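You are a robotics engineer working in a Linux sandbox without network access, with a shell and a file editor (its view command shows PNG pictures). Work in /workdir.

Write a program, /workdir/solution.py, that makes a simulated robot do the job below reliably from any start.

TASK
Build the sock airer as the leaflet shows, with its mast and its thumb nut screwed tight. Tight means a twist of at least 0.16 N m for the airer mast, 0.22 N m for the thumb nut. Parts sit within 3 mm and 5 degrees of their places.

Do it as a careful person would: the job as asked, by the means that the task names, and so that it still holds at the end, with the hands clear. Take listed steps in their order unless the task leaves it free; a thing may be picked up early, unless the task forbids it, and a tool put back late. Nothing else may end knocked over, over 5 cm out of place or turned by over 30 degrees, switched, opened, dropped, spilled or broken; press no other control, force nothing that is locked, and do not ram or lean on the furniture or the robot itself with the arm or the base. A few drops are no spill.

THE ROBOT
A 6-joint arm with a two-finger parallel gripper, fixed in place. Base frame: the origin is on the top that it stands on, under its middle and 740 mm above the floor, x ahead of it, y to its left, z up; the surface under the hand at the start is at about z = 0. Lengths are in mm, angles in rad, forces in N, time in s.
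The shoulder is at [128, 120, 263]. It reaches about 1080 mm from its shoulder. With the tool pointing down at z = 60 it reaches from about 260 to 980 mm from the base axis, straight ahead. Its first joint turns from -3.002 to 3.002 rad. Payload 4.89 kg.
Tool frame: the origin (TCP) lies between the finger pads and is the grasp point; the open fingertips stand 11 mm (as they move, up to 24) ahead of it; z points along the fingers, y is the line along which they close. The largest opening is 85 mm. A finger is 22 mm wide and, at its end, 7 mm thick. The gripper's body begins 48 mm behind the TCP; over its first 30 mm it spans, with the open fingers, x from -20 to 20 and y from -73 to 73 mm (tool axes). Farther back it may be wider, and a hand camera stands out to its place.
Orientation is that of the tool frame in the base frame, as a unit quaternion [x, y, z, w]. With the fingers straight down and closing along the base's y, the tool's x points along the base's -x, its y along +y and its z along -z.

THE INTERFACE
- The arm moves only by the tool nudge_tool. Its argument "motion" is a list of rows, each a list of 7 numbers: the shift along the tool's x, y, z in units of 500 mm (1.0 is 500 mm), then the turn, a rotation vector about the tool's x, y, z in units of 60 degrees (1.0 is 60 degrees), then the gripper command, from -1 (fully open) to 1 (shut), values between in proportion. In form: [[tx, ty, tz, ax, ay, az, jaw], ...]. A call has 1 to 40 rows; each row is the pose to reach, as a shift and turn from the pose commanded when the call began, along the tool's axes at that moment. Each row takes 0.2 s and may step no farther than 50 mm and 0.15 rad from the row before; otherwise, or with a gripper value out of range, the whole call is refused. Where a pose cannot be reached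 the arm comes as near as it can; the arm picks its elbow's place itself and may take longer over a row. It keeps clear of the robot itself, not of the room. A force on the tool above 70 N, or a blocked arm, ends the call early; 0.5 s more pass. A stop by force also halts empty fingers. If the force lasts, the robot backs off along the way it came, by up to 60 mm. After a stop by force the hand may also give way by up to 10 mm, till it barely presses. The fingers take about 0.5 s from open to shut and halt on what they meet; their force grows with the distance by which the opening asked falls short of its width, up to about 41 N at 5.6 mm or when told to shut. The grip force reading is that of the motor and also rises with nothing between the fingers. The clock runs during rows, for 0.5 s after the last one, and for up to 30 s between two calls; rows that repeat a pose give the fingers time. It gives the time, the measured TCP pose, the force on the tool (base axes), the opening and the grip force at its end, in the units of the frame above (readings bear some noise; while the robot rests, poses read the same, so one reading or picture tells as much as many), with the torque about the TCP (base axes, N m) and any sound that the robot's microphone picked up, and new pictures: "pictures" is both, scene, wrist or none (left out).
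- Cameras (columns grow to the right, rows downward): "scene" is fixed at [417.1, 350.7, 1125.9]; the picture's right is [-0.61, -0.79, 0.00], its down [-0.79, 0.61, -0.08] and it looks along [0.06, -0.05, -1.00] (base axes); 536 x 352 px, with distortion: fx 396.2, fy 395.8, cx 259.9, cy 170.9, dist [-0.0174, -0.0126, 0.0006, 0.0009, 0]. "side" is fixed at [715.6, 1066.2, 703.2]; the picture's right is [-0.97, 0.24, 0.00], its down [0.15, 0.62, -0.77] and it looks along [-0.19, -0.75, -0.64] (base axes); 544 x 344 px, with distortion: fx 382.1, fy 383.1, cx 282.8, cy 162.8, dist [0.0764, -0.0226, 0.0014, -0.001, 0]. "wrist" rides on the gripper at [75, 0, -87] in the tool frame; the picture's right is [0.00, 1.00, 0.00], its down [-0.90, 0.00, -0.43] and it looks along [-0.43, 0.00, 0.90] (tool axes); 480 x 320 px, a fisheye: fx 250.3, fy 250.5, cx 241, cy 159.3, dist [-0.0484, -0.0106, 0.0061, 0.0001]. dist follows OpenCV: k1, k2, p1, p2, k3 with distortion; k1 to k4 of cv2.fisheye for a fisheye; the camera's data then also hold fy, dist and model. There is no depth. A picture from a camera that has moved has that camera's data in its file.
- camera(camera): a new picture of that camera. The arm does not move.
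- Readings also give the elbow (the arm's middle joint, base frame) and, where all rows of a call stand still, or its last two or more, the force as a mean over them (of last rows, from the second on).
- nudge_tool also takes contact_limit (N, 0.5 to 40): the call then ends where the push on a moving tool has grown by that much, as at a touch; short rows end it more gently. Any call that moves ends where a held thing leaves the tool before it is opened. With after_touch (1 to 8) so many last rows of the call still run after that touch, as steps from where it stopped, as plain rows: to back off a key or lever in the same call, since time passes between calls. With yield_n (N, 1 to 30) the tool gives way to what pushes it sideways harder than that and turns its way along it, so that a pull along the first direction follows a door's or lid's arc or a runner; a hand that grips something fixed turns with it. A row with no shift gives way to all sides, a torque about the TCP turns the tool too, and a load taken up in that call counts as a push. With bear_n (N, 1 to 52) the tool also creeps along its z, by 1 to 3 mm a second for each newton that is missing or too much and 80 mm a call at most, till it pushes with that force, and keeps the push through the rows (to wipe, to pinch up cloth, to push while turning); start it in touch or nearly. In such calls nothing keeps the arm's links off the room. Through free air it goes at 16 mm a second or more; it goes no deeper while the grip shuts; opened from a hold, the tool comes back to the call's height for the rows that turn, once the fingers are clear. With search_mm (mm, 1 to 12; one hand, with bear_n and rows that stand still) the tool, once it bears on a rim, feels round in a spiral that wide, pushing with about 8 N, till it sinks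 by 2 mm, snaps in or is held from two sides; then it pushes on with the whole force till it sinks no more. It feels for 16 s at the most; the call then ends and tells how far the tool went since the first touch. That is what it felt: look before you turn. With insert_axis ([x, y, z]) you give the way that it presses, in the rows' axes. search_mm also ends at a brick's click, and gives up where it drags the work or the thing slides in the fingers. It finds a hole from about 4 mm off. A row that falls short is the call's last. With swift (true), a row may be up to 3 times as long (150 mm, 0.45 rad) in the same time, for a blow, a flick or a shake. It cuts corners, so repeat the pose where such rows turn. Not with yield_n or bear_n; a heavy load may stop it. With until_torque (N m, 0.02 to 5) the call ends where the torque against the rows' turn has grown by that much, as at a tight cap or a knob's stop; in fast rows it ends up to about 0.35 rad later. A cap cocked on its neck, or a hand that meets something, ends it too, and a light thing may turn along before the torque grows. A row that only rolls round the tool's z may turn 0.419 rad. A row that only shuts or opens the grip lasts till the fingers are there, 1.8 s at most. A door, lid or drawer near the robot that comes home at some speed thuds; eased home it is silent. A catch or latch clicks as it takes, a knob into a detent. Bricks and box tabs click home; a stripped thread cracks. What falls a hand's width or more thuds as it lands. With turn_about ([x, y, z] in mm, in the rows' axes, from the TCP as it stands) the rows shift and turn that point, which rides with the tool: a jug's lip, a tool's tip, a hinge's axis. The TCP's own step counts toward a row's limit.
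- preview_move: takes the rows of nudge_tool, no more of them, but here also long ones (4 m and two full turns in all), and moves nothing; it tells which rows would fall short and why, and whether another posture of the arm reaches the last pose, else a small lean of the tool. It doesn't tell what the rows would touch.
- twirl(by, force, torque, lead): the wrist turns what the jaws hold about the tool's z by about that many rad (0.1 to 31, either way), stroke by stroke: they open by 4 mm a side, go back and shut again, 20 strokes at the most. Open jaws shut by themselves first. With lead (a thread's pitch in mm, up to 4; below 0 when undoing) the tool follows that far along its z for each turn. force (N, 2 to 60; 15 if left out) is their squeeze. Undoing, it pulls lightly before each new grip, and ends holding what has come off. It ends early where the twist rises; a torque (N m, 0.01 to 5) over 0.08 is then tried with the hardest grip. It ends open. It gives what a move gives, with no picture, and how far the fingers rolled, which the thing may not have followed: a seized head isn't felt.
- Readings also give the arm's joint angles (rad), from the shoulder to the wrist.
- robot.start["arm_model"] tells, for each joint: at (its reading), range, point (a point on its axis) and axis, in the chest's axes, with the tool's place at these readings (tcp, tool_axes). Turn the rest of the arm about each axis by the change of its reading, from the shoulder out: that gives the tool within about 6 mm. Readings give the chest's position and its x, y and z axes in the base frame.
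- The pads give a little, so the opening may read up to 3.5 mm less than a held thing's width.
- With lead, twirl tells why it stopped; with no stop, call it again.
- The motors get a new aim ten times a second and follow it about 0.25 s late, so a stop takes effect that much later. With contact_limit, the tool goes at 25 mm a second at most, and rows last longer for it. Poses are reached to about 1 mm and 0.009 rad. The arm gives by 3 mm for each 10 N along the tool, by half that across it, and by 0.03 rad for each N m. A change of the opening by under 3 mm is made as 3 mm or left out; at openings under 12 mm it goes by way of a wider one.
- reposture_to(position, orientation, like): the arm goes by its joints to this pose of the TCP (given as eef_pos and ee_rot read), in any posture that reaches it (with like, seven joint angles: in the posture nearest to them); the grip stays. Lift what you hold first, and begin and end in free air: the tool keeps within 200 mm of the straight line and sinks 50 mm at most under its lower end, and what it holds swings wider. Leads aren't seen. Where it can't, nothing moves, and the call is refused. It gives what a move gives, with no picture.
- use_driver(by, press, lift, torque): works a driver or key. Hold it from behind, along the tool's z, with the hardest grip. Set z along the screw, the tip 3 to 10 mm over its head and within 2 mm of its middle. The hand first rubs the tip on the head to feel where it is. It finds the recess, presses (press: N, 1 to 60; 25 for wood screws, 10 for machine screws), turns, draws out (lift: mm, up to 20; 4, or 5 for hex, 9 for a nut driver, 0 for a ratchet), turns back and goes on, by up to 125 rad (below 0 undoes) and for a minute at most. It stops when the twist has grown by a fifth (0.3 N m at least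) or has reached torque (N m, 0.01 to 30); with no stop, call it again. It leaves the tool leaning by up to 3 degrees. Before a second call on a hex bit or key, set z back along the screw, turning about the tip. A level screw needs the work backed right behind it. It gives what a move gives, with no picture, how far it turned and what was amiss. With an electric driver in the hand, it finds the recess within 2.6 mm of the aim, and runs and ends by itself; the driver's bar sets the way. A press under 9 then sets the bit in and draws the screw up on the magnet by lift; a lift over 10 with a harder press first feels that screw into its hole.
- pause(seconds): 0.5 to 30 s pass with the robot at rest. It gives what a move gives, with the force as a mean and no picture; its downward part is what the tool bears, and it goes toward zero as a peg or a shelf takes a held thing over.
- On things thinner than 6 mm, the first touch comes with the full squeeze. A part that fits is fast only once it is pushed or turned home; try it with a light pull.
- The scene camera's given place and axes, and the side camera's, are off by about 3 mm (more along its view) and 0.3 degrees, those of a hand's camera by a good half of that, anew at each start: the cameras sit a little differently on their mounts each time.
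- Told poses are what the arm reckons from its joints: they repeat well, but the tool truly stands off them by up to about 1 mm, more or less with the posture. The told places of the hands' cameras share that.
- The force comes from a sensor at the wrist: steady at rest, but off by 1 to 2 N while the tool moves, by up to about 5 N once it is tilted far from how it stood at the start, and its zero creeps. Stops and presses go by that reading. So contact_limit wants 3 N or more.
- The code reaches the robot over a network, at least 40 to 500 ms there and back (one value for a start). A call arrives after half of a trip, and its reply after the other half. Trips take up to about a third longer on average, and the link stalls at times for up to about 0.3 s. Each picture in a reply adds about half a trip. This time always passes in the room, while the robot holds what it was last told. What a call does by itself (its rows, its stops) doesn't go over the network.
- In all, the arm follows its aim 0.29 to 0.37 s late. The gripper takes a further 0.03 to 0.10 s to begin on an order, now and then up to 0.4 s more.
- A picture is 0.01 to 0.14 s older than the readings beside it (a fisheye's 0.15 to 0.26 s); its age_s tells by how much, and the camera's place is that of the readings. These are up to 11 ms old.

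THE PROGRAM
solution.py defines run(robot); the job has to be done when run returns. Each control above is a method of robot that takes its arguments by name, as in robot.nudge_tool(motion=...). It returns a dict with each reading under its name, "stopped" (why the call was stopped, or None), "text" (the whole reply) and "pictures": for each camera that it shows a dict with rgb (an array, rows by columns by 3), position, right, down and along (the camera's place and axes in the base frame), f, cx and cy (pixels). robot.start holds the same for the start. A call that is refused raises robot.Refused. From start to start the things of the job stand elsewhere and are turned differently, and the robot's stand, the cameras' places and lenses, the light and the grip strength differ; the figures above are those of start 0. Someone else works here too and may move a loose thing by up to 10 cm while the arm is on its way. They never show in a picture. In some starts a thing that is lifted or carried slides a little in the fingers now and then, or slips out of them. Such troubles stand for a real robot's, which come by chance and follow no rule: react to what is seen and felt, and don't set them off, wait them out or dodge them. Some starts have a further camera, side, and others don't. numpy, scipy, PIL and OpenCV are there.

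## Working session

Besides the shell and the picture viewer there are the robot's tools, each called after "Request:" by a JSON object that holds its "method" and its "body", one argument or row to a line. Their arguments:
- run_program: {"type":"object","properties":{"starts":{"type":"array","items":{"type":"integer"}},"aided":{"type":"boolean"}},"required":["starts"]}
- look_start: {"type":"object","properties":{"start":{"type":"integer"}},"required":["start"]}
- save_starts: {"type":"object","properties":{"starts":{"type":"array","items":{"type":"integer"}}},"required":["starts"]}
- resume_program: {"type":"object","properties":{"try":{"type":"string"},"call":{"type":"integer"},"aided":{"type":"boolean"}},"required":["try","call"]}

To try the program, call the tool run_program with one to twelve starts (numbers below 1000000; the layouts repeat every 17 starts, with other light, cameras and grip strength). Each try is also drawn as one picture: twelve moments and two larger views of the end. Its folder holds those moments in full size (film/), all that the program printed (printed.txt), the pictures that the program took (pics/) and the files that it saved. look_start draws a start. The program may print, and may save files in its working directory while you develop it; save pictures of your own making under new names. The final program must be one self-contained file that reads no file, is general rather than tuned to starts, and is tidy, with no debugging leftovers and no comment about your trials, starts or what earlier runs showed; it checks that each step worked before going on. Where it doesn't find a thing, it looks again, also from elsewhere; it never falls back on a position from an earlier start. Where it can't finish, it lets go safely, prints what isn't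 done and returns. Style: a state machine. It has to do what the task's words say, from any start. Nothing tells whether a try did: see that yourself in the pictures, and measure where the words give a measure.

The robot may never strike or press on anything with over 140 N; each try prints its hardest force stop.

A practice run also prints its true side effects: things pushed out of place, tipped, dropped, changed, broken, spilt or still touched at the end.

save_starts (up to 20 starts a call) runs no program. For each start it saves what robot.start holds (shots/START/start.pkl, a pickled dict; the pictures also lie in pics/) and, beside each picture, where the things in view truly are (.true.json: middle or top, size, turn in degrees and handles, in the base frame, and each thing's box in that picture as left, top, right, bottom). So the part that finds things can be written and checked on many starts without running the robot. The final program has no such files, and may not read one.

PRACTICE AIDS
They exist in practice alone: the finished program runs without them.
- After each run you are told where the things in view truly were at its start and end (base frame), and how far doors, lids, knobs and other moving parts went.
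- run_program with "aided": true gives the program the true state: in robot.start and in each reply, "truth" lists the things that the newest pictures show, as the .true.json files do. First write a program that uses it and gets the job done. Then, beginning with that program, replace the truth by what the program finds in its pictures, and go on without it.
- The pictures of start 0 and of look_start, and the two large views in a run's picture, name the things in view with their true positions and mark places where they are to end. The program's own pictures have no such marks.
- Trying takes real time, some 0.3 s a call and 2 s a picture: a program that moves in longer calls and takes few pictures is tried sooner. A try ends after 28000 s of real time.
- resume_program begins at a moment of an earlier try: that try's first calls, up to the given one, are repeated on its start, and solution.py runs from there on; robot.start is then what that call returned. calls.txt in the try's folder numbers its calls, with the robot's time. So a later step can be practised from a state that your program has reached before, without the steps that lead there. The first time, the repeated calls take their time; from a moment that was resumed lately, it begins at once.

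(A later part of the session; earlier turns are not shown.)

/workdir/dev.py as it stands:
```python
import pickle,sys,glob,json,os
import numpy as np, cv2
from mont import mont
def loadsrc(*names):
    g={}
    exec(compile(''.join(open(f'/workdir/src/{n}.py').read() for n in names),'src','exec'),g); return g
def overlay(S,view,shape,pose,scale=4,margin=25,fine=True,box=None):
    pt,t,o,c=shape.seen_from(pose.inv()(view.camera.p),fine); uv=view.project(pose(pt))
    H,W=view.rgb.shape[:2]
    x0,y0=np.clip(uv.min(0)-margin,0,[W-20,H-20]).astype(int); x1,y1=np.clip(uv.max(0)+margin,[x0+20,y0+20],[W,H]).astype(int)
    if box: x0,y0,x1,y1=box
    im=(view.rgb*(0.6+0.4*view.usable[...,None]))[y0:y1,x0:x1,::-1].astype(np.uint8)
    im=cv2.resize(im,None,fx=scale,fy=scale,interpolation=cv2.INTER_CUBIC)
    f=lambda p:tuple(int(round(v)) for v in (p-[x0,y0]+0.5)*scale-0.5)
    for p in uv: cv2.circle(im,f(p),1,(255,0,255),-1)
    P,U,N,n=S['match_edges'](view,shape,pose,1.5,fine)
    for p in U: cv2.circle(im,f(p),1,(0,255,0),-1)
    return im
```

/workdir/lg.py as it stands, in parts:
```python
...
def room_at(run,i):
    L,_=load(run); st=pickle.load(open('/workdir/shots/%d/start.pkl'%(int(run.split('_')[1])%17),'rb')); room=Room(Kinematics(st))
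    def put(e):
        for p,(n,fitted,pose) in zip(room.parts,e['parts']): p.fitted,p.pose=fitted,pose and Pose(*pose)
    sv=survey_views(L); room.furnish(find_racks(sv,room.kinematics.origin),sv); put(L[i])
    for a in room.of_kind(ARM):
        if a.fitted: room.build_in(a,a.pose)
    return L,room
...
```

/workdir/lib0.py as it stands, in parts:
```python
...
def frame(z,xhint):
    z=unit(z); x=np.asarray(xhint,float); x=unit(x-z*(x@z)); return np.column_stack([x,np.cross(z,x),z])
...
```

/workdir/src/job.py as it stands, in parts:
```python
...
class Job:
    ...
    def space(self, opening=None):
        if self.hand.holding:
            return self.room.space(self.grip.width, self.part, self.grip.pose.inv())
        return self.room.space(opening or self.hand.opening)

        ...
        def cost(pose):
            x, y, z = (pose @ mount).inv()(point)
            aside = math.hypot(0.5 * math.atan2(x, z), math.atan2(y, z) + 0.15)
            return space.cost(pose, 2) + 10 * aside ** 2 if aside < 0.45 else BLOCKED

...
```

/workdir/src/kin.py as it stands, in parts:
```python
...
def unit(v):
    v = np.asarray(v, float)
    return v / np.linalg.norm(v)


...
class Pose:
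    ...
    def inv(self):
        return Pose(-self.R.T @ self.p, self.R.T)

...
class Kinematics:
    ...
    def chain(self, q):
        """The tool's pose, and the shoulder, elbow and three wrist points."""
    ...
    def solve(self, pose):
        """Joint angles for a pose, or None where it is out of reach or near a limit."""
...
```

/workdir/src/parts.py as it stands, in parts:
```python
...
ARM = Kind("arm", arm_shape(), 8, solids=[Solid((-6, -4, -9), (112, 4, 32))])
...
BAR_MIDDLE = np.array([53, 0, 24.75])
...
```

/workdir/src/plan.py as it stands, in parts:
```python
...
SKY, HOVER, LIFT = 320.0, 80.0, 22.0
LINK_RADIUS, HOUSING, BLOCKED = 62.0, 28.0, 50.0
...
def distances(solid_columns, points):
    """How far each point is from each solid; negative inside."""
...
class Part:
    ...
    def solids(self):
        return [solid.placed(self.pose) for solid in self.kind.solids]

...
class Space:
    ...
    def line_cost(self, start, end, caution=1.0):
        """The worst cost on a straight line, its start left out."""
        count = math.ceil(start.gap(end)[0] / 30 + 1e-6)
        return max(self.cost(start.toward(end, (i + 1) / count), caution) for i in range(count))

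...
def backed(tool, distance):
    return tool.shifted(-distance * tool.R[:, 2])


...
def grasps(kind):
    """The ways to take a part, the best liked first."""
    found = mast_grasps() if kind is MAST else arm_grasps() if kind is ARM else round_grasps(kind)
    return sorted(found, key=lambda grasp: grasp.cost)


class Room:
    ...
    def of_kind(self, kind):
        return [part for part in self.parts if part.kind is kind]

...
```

```bash
cd /workdir; grep -E "TROUBLE|fallen|^SET_ASIDE|thud|grip " runs/049_start104/log.txt | cut -c1-200 | head -44; grep -n -B3 -A8 "fallen" runs/049_start104/log.txt | head -24 | cut -c1-150
```

```text
    grip [ 0.   0.  28.3] [ 0.  0. -1.] open 61 cost 0.0 w 41.4 aside False rough False
    grip [ 0.35 -0.07 28.19] [ 0. -0. -1.] seat [680.75 212.53  14.  ]
    grip [13.79  0.   77.43] [-0.98  0.   -0.17] open 36 cost 0.6 w 17.9 aside False rough False
    grip [13.83  0.18 77.69] [-0.98 -0.   -0.18] seat [680.81 212.46  42.  ]
  TROUBLE Slipped('it slipped out of the fingers')
    grip [ 0.   0.  23.4] [ 0.  0. -1.] open 78 cost 0.0 w 21.7 aside False rough False
    grip [ 0.   0.  23.4] [ 0.  0. -1.] open 78 cost 0.0 w 57.8 aside False rough False
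    grip [-0.37  0.23 23.58] [ 0.   -0.01 -1.  ] seat [680.33 211.81 171.  ]
    grip [25.   0.  43.5] [ 0.  0. -1.] open 26 cost 1.5 w 7.6 aside False rough False
  TROUBLE Slipped('it slipped out of the fingers')
    #134 nudge_tool [800.3, 321.9, 273.4] F [0.2, -0.3, -0.1] w 0.0 | stopped in row 4: the held thing left the tool; the commanded pose is now t // heard: thud 
    grip [25.   0.  43.5] [ 0.  0. -1.] seat [680.33 211.81 171.  ]
      fallen 0.90 891 mid [773. 245.   4.] x [-0.34  0.94  0.  ] z [0.94 0.34 0.  ] tilt 90 truth None 2 s
  TROUBLE Trouble('there is no room to take it')
    grip [25.   0.  43.5] [ 0.  0. -1.] open 26 cost 1.5 w 8.0 aside False rough False
    grip [26.41 -0.21 43.52] [-0. -0. -1.] seat [664.96 200.87 176.51]
    grip [25.   0.  43.5] [ 0.  0. -1.] open 26 cost 1.5 w 8.0 aside False rough False
    grip [27.45 -0.29 43.51] [-0. -0. -1.] seat [695.85 223.96 177.66]
    grip [25.   0.  43.5] [ 0.  0. -1.] open 26 cost 1.5 w 8.0 aside False rough False
    grip [25.72 -0.22 43.52] [ 0. -0. -1.] seat [663.78 220.4  175.95]
    grip [25.   0.  43.5] [ 0.  0. -1.] open 26 cost 1.5 w 8.0 aside False rough False
    grip [25.7  -0.22 43.51] [ 0. -0. -1.] seat [698.29 205.9  177.31]
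    grip [25.   0.  43.5] [ 0.  0. -1.] open 26 cost 1.5 w 8.0 aside False rough False
    grip [25.54 -0.17 43.5 ] [ 0. -0. -1.] seat [683.84 194.02 176.29]
      fallen 0.89 973 mid [773. 245.   4.] x [-0.33  0.94  0.  ] z [0.94 0.33 0.  ] tilt 90 truth None 2 s
  TROUBLE Trouble('there is no room to take it')
      fallen 0.90 978 mid [773. 245.   4.] x [-0.33  0.94  0.  ] z [0.94 0.33 0.  ] tilt 90 truth None 2 s
  TROUBLE Trouble('there is no room to take it')
      fallen 0.90 991 mid [773. 245.   4.] x [-0.33  0.94  0.  ] z [0.94 0.33 0.  ] tilt 90 truth None 2 s
  TROUBLE Trouble('there is no room to take it')
      fallen 0.91 984 mid [773. 245.   4.] x [-0.33  0.94  0.  ] z [0.94 0.33 0.  ] tilt 90 truth None 2 s
  TROUBLE Trouble('there is no room to take it')
      fallen 0.89 975 mid [773. 245.   4.] x [-0.33  0.94  0.  ] z [0.94 0.33 0.  ] tilt 90 truth None 2 s
  TROUBLE Trouble('there is no room to take it')
      fallen 0.89 973 mid [773. 245.   4.] x [-0.34  0.94  0.  ] z [0.94 0.34 0.  ] tilt 90 truth None 2 s
  TROUBLE Trouble('there is no room to take it')
      fallen 0.89 972 mid [773. 245.   4.] x [-0.33  0.94  0.  ] z [0.94 0.33 0.  ] tilt 90 truth None 2 s
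  TROUBLE Trouble('there is no room to take it')
      fallen 0.89 982 mid [773. 245.   4.] x [-0.34  0.94  0.  ] z [0.94 0.34 0.  ] tilt 90 truth None 2 s
  TROUBLE Trouble('there is no room to take it')
      fallen 0.91 994 mid [773. 245.   4.] x [-0.33  0.94  0.  ] z [0.94 0.33 0.  ] tilt 90 truth None 2 s
  TROUBLE Trouble('there is no room to take it')
      fallen 0.87 957 mid [773. 245.   8.] x [-0.34  0.94 -0.01] z [ 0.89  0.32 -0.33] tilt 109 truth None 2 s
  TROUBLE Trouble('there is no room to take it')
203-    view 46 wrist_view call 140 tcp [798.3 322.8 176.9]
204-    view 47 wrist_view call 142 tcp [800.8 292.2 176.3]
205-    view 48 wrist_view call 144 tcp [830.  293.7 176.5]
206:      fallen 0.90 891 mid [773. 245.   4.] x [-0.34  0.94  0.  ] z [0.94 0.34 0.  ] tilt 90 truth None 2 s
207-    view 49 wrist_view call 146 tcp [753.1 306.6 139.7]
208-      fit arm 0.84 260 moved [ 2.96 -3.66  0.  ] [0.  0.  0.2] at [770.6 182.6   4. ]
209-GRASP arm call 146 t 420
210-  TROUBLE Trouble('there is no room to take it')
211-RECOVER arm call 146 t 420
212-CHOOSE arm call 148 t 423
213-LOOK arm call 148 t 423
214-    view 50 wrist_view call 151 tcp [829.3 350.3 146.5]
--
320-    view 71 wrist_view call 245 tcp [674.3 315.1 123.6]
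321-    view 72 wrist_view call 248 tcp [699.6 125.  203.2]
322-    view 73 wrist_view call 251 tcp [851.3 232.7 150. ]
323:      fallen 0.89 973 mid [773. 245.   4.] x [-0.33  0.94  0.  ] z [0.94 0.33 0.  ] tilt 90 truth None 2 s
324-    view 74 wrist_view call 253 tcp [754.3 306.5 139.3]
325-      fit arm 0.73 138 moved [ 2.53 -4.56  0.  ] [ 0.  0. -0.] at [770.2 182.3   4. ]
326-GRASP arm call 253 t 619
327-  TROUBLE Trouble('there is no room to take it')
328-RECOVER arm call 253 t 620
329-CHOOSE arm call 255 t 622
330-LOOK arm call 255 t 622
```

View /workdir/runs/049_start104/film.png

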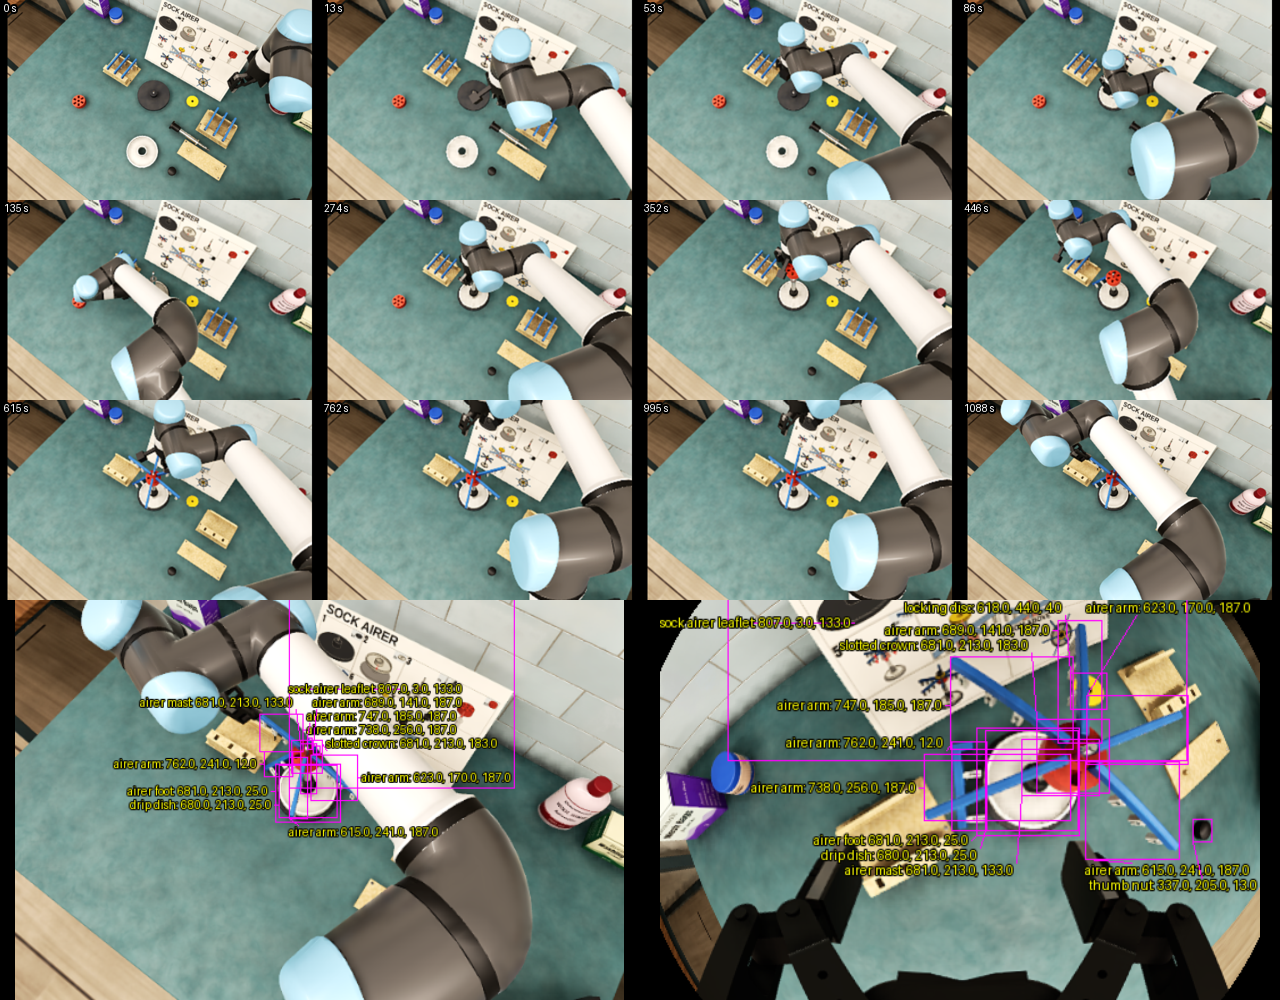

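```bash
cd /workdir; cat t59.py; python3 lg.py 49_104 46 49; cat > t72.py <<'E'
from lg import *
import collections
run,i=sys.argv[1],int(sys.argv[2]); L,room=room_at(run,i)
part=[a for a in room.of_kind(ARM) if not a.fitted and a.pose.R[2,2]<.99][0]
print(part.pose(BAR_MIDDLE),room.foot.pose.p,room.frame.inv()(part.pose(BAR_MIDDLE)))
rows=[]
for g in grasps(ARM):
    tool=part.pose@g.pose
    if tool.R[2,2]>-.4: continue
    if room.kinematics.solve(tool) is None: continue
    sp=room.space(g.opening,part)
    d=distances(sp.solids,tool(sp.balls[:,:3]))-sp.balls[:,3]; k=np.unravel_index(d.argmin(),d.shape)
    rows.append((-d[k],g,tool,k,sp))
rows.sort(key=lambda r:r[0])
for d,g,tool,k,sp in rows[:16]:
    print('gap %.1f'%-d,'cost %.1f'%sp.cost(tool),'g %.1f'%g.cost,g.pose.p.round(),g.pose.R[:,2],g.opening,'ball',sp.balls[k[1]].round(),'solid',sp.solids[0][k[0]].round(),sp.solids[3][k[0]],sp.solids[4][k[0]],'line %.1f'%sp.line_cost(tool,backed(tool,HOVER)))
E
python3 t72.py 49_104 49
```

```text
from lg import *
import collections
def why(room,part,top=6):
    rows=[]; cnt=collections.Counter(); sp={}
    for g in grasps(part.kind):
        tool=part.pose@g.pose
        if tool.R[2,2]>-0.4: continue
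        s=sp.setdefault(g.opening,None) or room.space(g.opening,part); sp[g.opening]=s
        if room.kinematics.solve(tool) is None: cnt['unreach']+=1; continue
        d=distances(s.solids,tool(s.balls[:,:3]))-s.balls[:,3]; c=s.cost(tool)
        if c<BLOCKED: rows.append((c,s.line_cost(tool,backed(tool,HOVER)),s.way_up(backed(tool,HOVER),280)[0],g))
        else:
            i=d.min(1).argmin()
            if d.min()>0.3:
                q=room.kinematics.solve(tool); J=np.array(room.kinematics.chain(q)[1][1:]); i=distances(s.solids,J).min(1).argmin(); cnt['link '+str(s.solids[3][i])]+=1
            else: cnt['hand '+str(s.solids[3][i])]+=1
    print(len(rows),cnt.most_common())
    for c,l,u,g in sorted(rows,key=lambda r:r[0]+r[1]+r[2]+r[3].cost)[:top]: print('%.1f %.1f %.1f %.1f'%(c,l,u,g.cost),g.pose.p.round(),(part.pose@g.pose).R[:,2],g.opening,worst(room,part,part.pose@g.pose,g.opening))
if __name__=='__main__':
    run,i=sys.argv[1],int(sys.argv[2]); L,room=room_at(run,i)
    part=[a for a in room.parts if a.kind.name==sys.argv[3] and not a.fitted and (a.kind is not ARM or a.pose.R[2,2]<.99)][0]
    print(room.frame.inv()(part.middle),room.frame.inv()(room.foot.pose.p),room.frame.inv()(room.backdrop[-1].pose.p),room.frame.inv()(room.kinematics.origin),room.frame.R.T@part.pose.R[:,0])
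    why(room,part)
[773.2  244.52   4.  ] [680.33 211.81   0.  ] [-145.63    7.91    4.  ]
gap 1.8 cost 102.8 g 2.2 [20. 22. 25.] [ 0. -1. -0.] 26 ball [-11. -13.  24.   0.] solid [0. 0. 0.] [2000. 2000.    0.] 0.0 line 1.9
gap 1.8 cost 101.7 g 2.2 [20. 22. 25.] [ 0. -1. -0.] 26 ball [-11. -13.  24.   0.] solid [0. 0. 0.] [2000. 2000.    0.] 0.0 line 1.9
gap 1.8 cost 117.7 g 3.2 [23. 24. 25.] [-0.26 -0.97 -0.  ] 26 ball [-11. -13.  24.   0.] solid [0. 0. 0.] [2000. 2000.    0.] 0.0 line 50.4
gap 1.8 cost 51.6 g 3.2 [18. 24. 25.] [ 0.26 -0.97 -0.  ] 26 ball [-11. -13.  24.   0.] solid [0. 0. 0.] [2000. 2000.    0.] 0.0 line 50.0
gap 1.8 cost 116.3 g 3.2 [23. 24. 25.] [-0.26 -0.97 -0.  ] 26 ball [ 11. -13.  24.   0.] solid [0. 0. 0.] [2000. 2000.    0.] 0.0 line 50.4
gap 1.7 cost 172.3 g 4.2 [27. 24. 25.] [-0.5  -0.87 -0.  ] 26 ball [-14.  24.   7.   0.] solid [680. 212.   0.] [ 0.  0. 14.] 76.0 line 108.2
gap 1.7 cost 171.5 g 4.2 [27. 24. 25.] [-0.5  -0.87 -0.  ] 26 ball [ 14. -24.   7.   0.] solid [680. 212.   0.] [ 0.  0. 14.] 76.0 line 108.2
gap 1.6 cost 101.4 g 3.2 [20. 22. 25.] [ 0. -1. -0.] 20 ball [-11. -10.  24.   0.] solid [0. 0. 0.] [2000. 2000.    0.] 0.0 line 1.9
gap 1.6 cost 100.9 g 3.2 [20. 22. 25.] [ 0. -1. -0.] 20 ball [-11. -10.  24.   0.] solid [0. 0. 0.] [2000. 2000.    0.] 0.0 line 1.9
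gap 1.6 cost 115.1 g 4.2 [23. 24. 25.] [-0.26 -0.97 -0.  ] 20 ball [-11. -10.  24.   0.] solid [0. 0. 0.] [2000. 2000.    0.] 0.0 line 50.4
gap 1.6 cost 50.7 g 4.2 [18. 24. 25.] [ 0.26 -0.97 -0.  ] 20 ball [-11. -10.  24.   0.] solid [0. 0. 0.] [2000. 2000.    0.] 0.0 line 50.0
gap 1.6 cost 115.1 g 4.2 [23. 24. 25.] [-0.26 -0.97 -0.  ] 20 ball [ 11. -10.  24.   0.] solid [0. 0. 0.] [2000. 2000.    0.] 0.0 line 50.4
gap 1.6 cost 168.2 g 5.2 [27. 24. 25.] [-0.5  -0.87 -0.  ] 20 ball [-11. -10.  24.   0.] solid [0. 0. 0.] [2000. 2000.    0.] 0.0 line 108.2
gap 1.6 cost 168.2 g 5.2 [27. 24. 25.] [-0.5  -0.87 -0.  ] 20 ball [ 11. -10.  24.   0.] solid [0. 0. 0.] [2000. 2000.    0.] 0.0 line 108.2
gap 1.6 cost 155.8 g 5.2 [61. 24. 25.] [-0.5  -0.87 -0.  ] 20 ball [-11. -10.  24.   0.] solid [0. 0. 0.] [2000. 2000.    0.] 0.0 line 101.7
gap 1.6 cost 53.9 g 5.2 [49. 24. 25.] [ 0.5  -0.87 -0.  ] 20 ball [-11. -10.  24.   0.] solid [0. 0. 0.] [2000. 2000.    0.] 0.0 line 50.0
```

View /workdir/v/a.png

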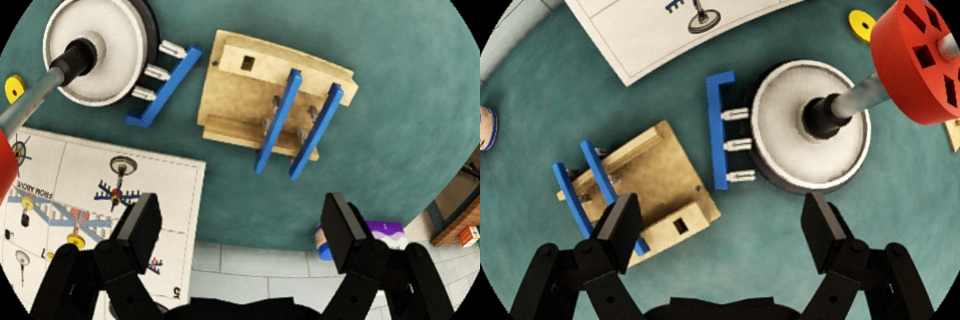

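```bash
cd /workdir; cat > t72.py <<'E'
from lg import *
def gaps(room,part,g,tool):
    q=room.kinematics.solve(tool)
    if q is None: return None
    sp=room.space(g.opening,part)
    d=distances(sp.solids,tool(sp.balls[:,:3]))-sp.balls[:,3]; k=np.unravel_index(d.argmin(),d.shape)
    joints=np.array([*room.kinematics.chain(q)[1][1:],tool.p]); housings=[j+HOUSING*unit(j-a) for j,a in zip(joints[1:],joints[2:])]
    links=np.vstack([*np.linspace(joints[:3],joints[1:4],5)[1:],housings]); l=distances(sp.solids,links)-LINK_RADIUS; m=np.unravel_index(l.argmin(),l.shape)
    return d[k],'%s r%.0f'%(sp.solids[3][k[0]],sp.solids[4][k[0]]),l[m],'%s r%.0f'%(sp.solids[3][m[0]],sp.solids[4][m[0]]),int(m[1])
if __name__=='__main__':
    run,i=sys.argv[1],int(sys.argv[2]); L,room=room_at(run,i)
    part=[a for a in room.of_kind(ARM) if not a.fitted and a.pose.R[2,2]<.99][0]
    k=room.kinematics; print(k.upper,k.fore,k.offset,k.wrist,k.tool)
    rows=[]
    for g in grasps(ARM):
        tool=part.pose@g.pose
        if tool.R[2,2]>-.4: continue
        r=gaps(room,part,g,tool)
        if r: rows.append((min(r[0]*4,r[2]),g,tool,r))
    rows.sort(key=lambda r:-r[0])
    for d,g,tool,r in rows[:22]:
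        b=gaps(room,part,g,backed(tool,HOVER))
        print('hand %.1f %s | link %.0f %s #%d'%r,'| g %.1f'%g.cost,g.pose.p.round(),tool.R[:,2],g.opening,'| hover',b and '%.0f %s'%b[2:4])
E
python3 t72.py 49_104 49
```

```text
425.0663023629794 392.0621118442072 134.03630999999996 100.03452033136334 242.05298
hand 1.8 [2000. 2000.    0.] r0 | link -7 [215. 282.   0.] r0 #12 | g 3.2 [18. 24. 25.] [-0.09  0.24 -0.97] 26 | hover 31 [215. 282.   0.] r0
hand 1.6 [2000. 2000.    0.] r0 | link -7 [215. 282.   0.] r0 #12 | g 4.2 [18. 24. 25.] [-0.09  0.24 -0.97] 20 | hover 31 [215. 282.   0.] r0
hand -0.7 [2000. 2000.    0.] r0 | link -8 [215. 282.   0.] r0 #12 | g 2.3 [18. 21. 25.] [-0.09  0.24 -0.97] 26 | hover 29 [215. 282.   0.] r0
hand -0.9 [2000. 2000.    0.] r0 | link -8 [215. 282.   0.] r0 #12 | g 3.3 [18. 21. 25.] [-0.09  0.24 -0.97] 20 | hover 29 [215. 282.   0.] r0
hand -0.9 [ 0.  0. 14.] r76 | link -8 [215. 282.   0.] r0 #12 | g 5.0 [ 0. 23. 12.] [-0.32 -0.11 -0.94] 26 | hover 42 [215. 282.   0.] r0
hand -0.9 [ 0.  0. 14.] r76 | link -8 [215. 282.   0.] r0 #12 | g 6.0 [ 0. 23. 12.] [-0.32 -0.11 -0.94] 26 | hover 42 [215. 282.   0.] r0
hand 1.5 [ 0.  0. 14.] r76 | link -11 [215. 282.   0.] r0 #12 | g 4.2 [79. 24. 25.] [-0.17  0.47 -0.87] 26 | hover 7 [215. 282.   0.] r0
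hand 1.6 [2000. 2000.    0.] r0 | link -11 [215. 282.   0.] r0 #12 | g 5.2 [79. 24. 25.] [-0.17  0.47 -0.87] 20 | hover 7 [215. 282.   0.] r0
hand 1.5 [ 0.  0. 14.] r76 | link -11 [215. 282.   0.] r0 #12 | g 4.2 [79. 24. 25.] [-0.17  0.47 -0.87] 26 | hover 7 [215. 282.   0.] r0
hand 1.6 [2000. 2000.    0.] r0 | link -11 [215. 282.   0.] r0 #12 | g 5.2 [79. 24. 25.] [-0.17  0.47 -0.87] 20 | hover 7 [215. 282.   0.] r0
hand -0.7 [2000. 2000.    0.] r0 | link -12 [215. 282.   0.] r0 #12 | g 3.3 [79. 21. 25.] [-0.17  0.47 -0.87] 26 | hover 5 [215. 282.   0.] r0
hand -0.9 [2000. 2000.    0.] r0 | link -12 [215. 282.   0.] r0 #12 | g 4.3 [79. 21. 25.] [-0.17  0.47 -0.87] 20 | hover 5 [215. 282.   0.] r0
hand -0.7 [2000. 2000.    0.] r0 | link -12 [215. 282.   0.] r0 #12 | g 3.3 [79. 21. 25.] [-0.17  0.47 -0.87] 26 | hover 5 [215. 282.   0.] r0
hand -0.9 [2000. 2000.    0.] r0 | link -12 [215. 282.   0.] r0 #12 | g 4.3 [79. 21. 25.] [-0.17  0.47 -0.87] 20 | hover 5 [215. 282.   0.] r0
hand -3.6 [ 0.  0. 12.] r66 | link 12 [112.   4.  32.] r0 #12 | g 6.0 [ 0. 22.  1.] [ 0.67  0.24 -0.71] 26 | hover 69 [112.   4.  32.] r0
hand 0.2 [ 0.  0. 14.] r76 | link -15 [  0.   0. 193.] r4 #10 | g 5.0 [ 0. 21.  6.] [ 0.  0. -1.] 26 | hover 59 [  0.   0. 193.] r4
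hand 0.2 [ 0.  0. 14.] r76 | link -15 [  0.   0. 193.] r4 #10 | g 6.0 [ 0. 21.  6.] [ 0.  0. -1.] 26 | hover 59 [  0.   0. 193.] r4
hand -4.9 [2000. 2000.    0.] r0 | link -11 [215. 282.   0.] r0 #12 | g 6.2 [20. 20. 33.] [-0.36 -0.13 -0.92] 20 | hover 37 [215. 282.   0.] r0
hand -4.9 [2000. 2000.    0.] r0 | link 31 [215. 282.   0.] r0 #12 | g 7.2 [23. 22. 34.] [-0.26 -0.37 -0.89] 20 | hover 65 [215. 282.   0.] r0
hand -4.9 [2000. 2000.    0.] r0 | link 31 [215. 282.   0.] r0 #12 | g 7.2 [23. 22. 34.] [-0.26 -0.37 -0.89] 20 | hover 65 [215. 282.   0.] r0
hand -4.9 [2000. 2000.    0.] r0 | link 11 [ 0.  0. 24.] r29 #5 | g 7.2 [18. 22. 16.] [ 0.26  0.37 -0.89] 20 | hover 49 [215. 282.   0.] r0
hand -4.9 [2000. 2000.    0.] r0 | link 11 [ 0.  0. 24.] r29 #5 | g 7.2 [18. 22. 16.] [ 0.26  0.37 -0.89] 20 | hover 49 [215. 282.   0.] r0
```

```bash
cd /workdir && cat build.sh && wc -l src/*.py && ls runs | tail -20 && cat inject.txt resume.txt 2>/dev/null
```

```text
#!/bin/bash
cd /workdir
cat src/kin.py src/vision.py src/parts.py src/plan.py src/hand.py src/job.py > solution.py
[ "$1" = debug ] && cat src/debug.py >> solution.py
python3 -c "import solution" && wc -l solution.py
    97 src/debug.py
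   126 src/hand.py
   529 src/job.py
   154 src/kin.py
   372 src/parts.py
   414 src/plan.py
   340 src/vision.py
    52 src/x_arm.py
     1 src/x_model.py
    13 src/x_util.py
  2098 total
048_start92
048_start93
048_start94
048_start95
048_start96
048_start97
048_start98
048_start99
049_start101
049_start102
049_start103
049_start104
049_start105
049_start106
049_start107
049_start108
049_start109
049_start110
049_start111
049_start112
041_start0 677 -
```

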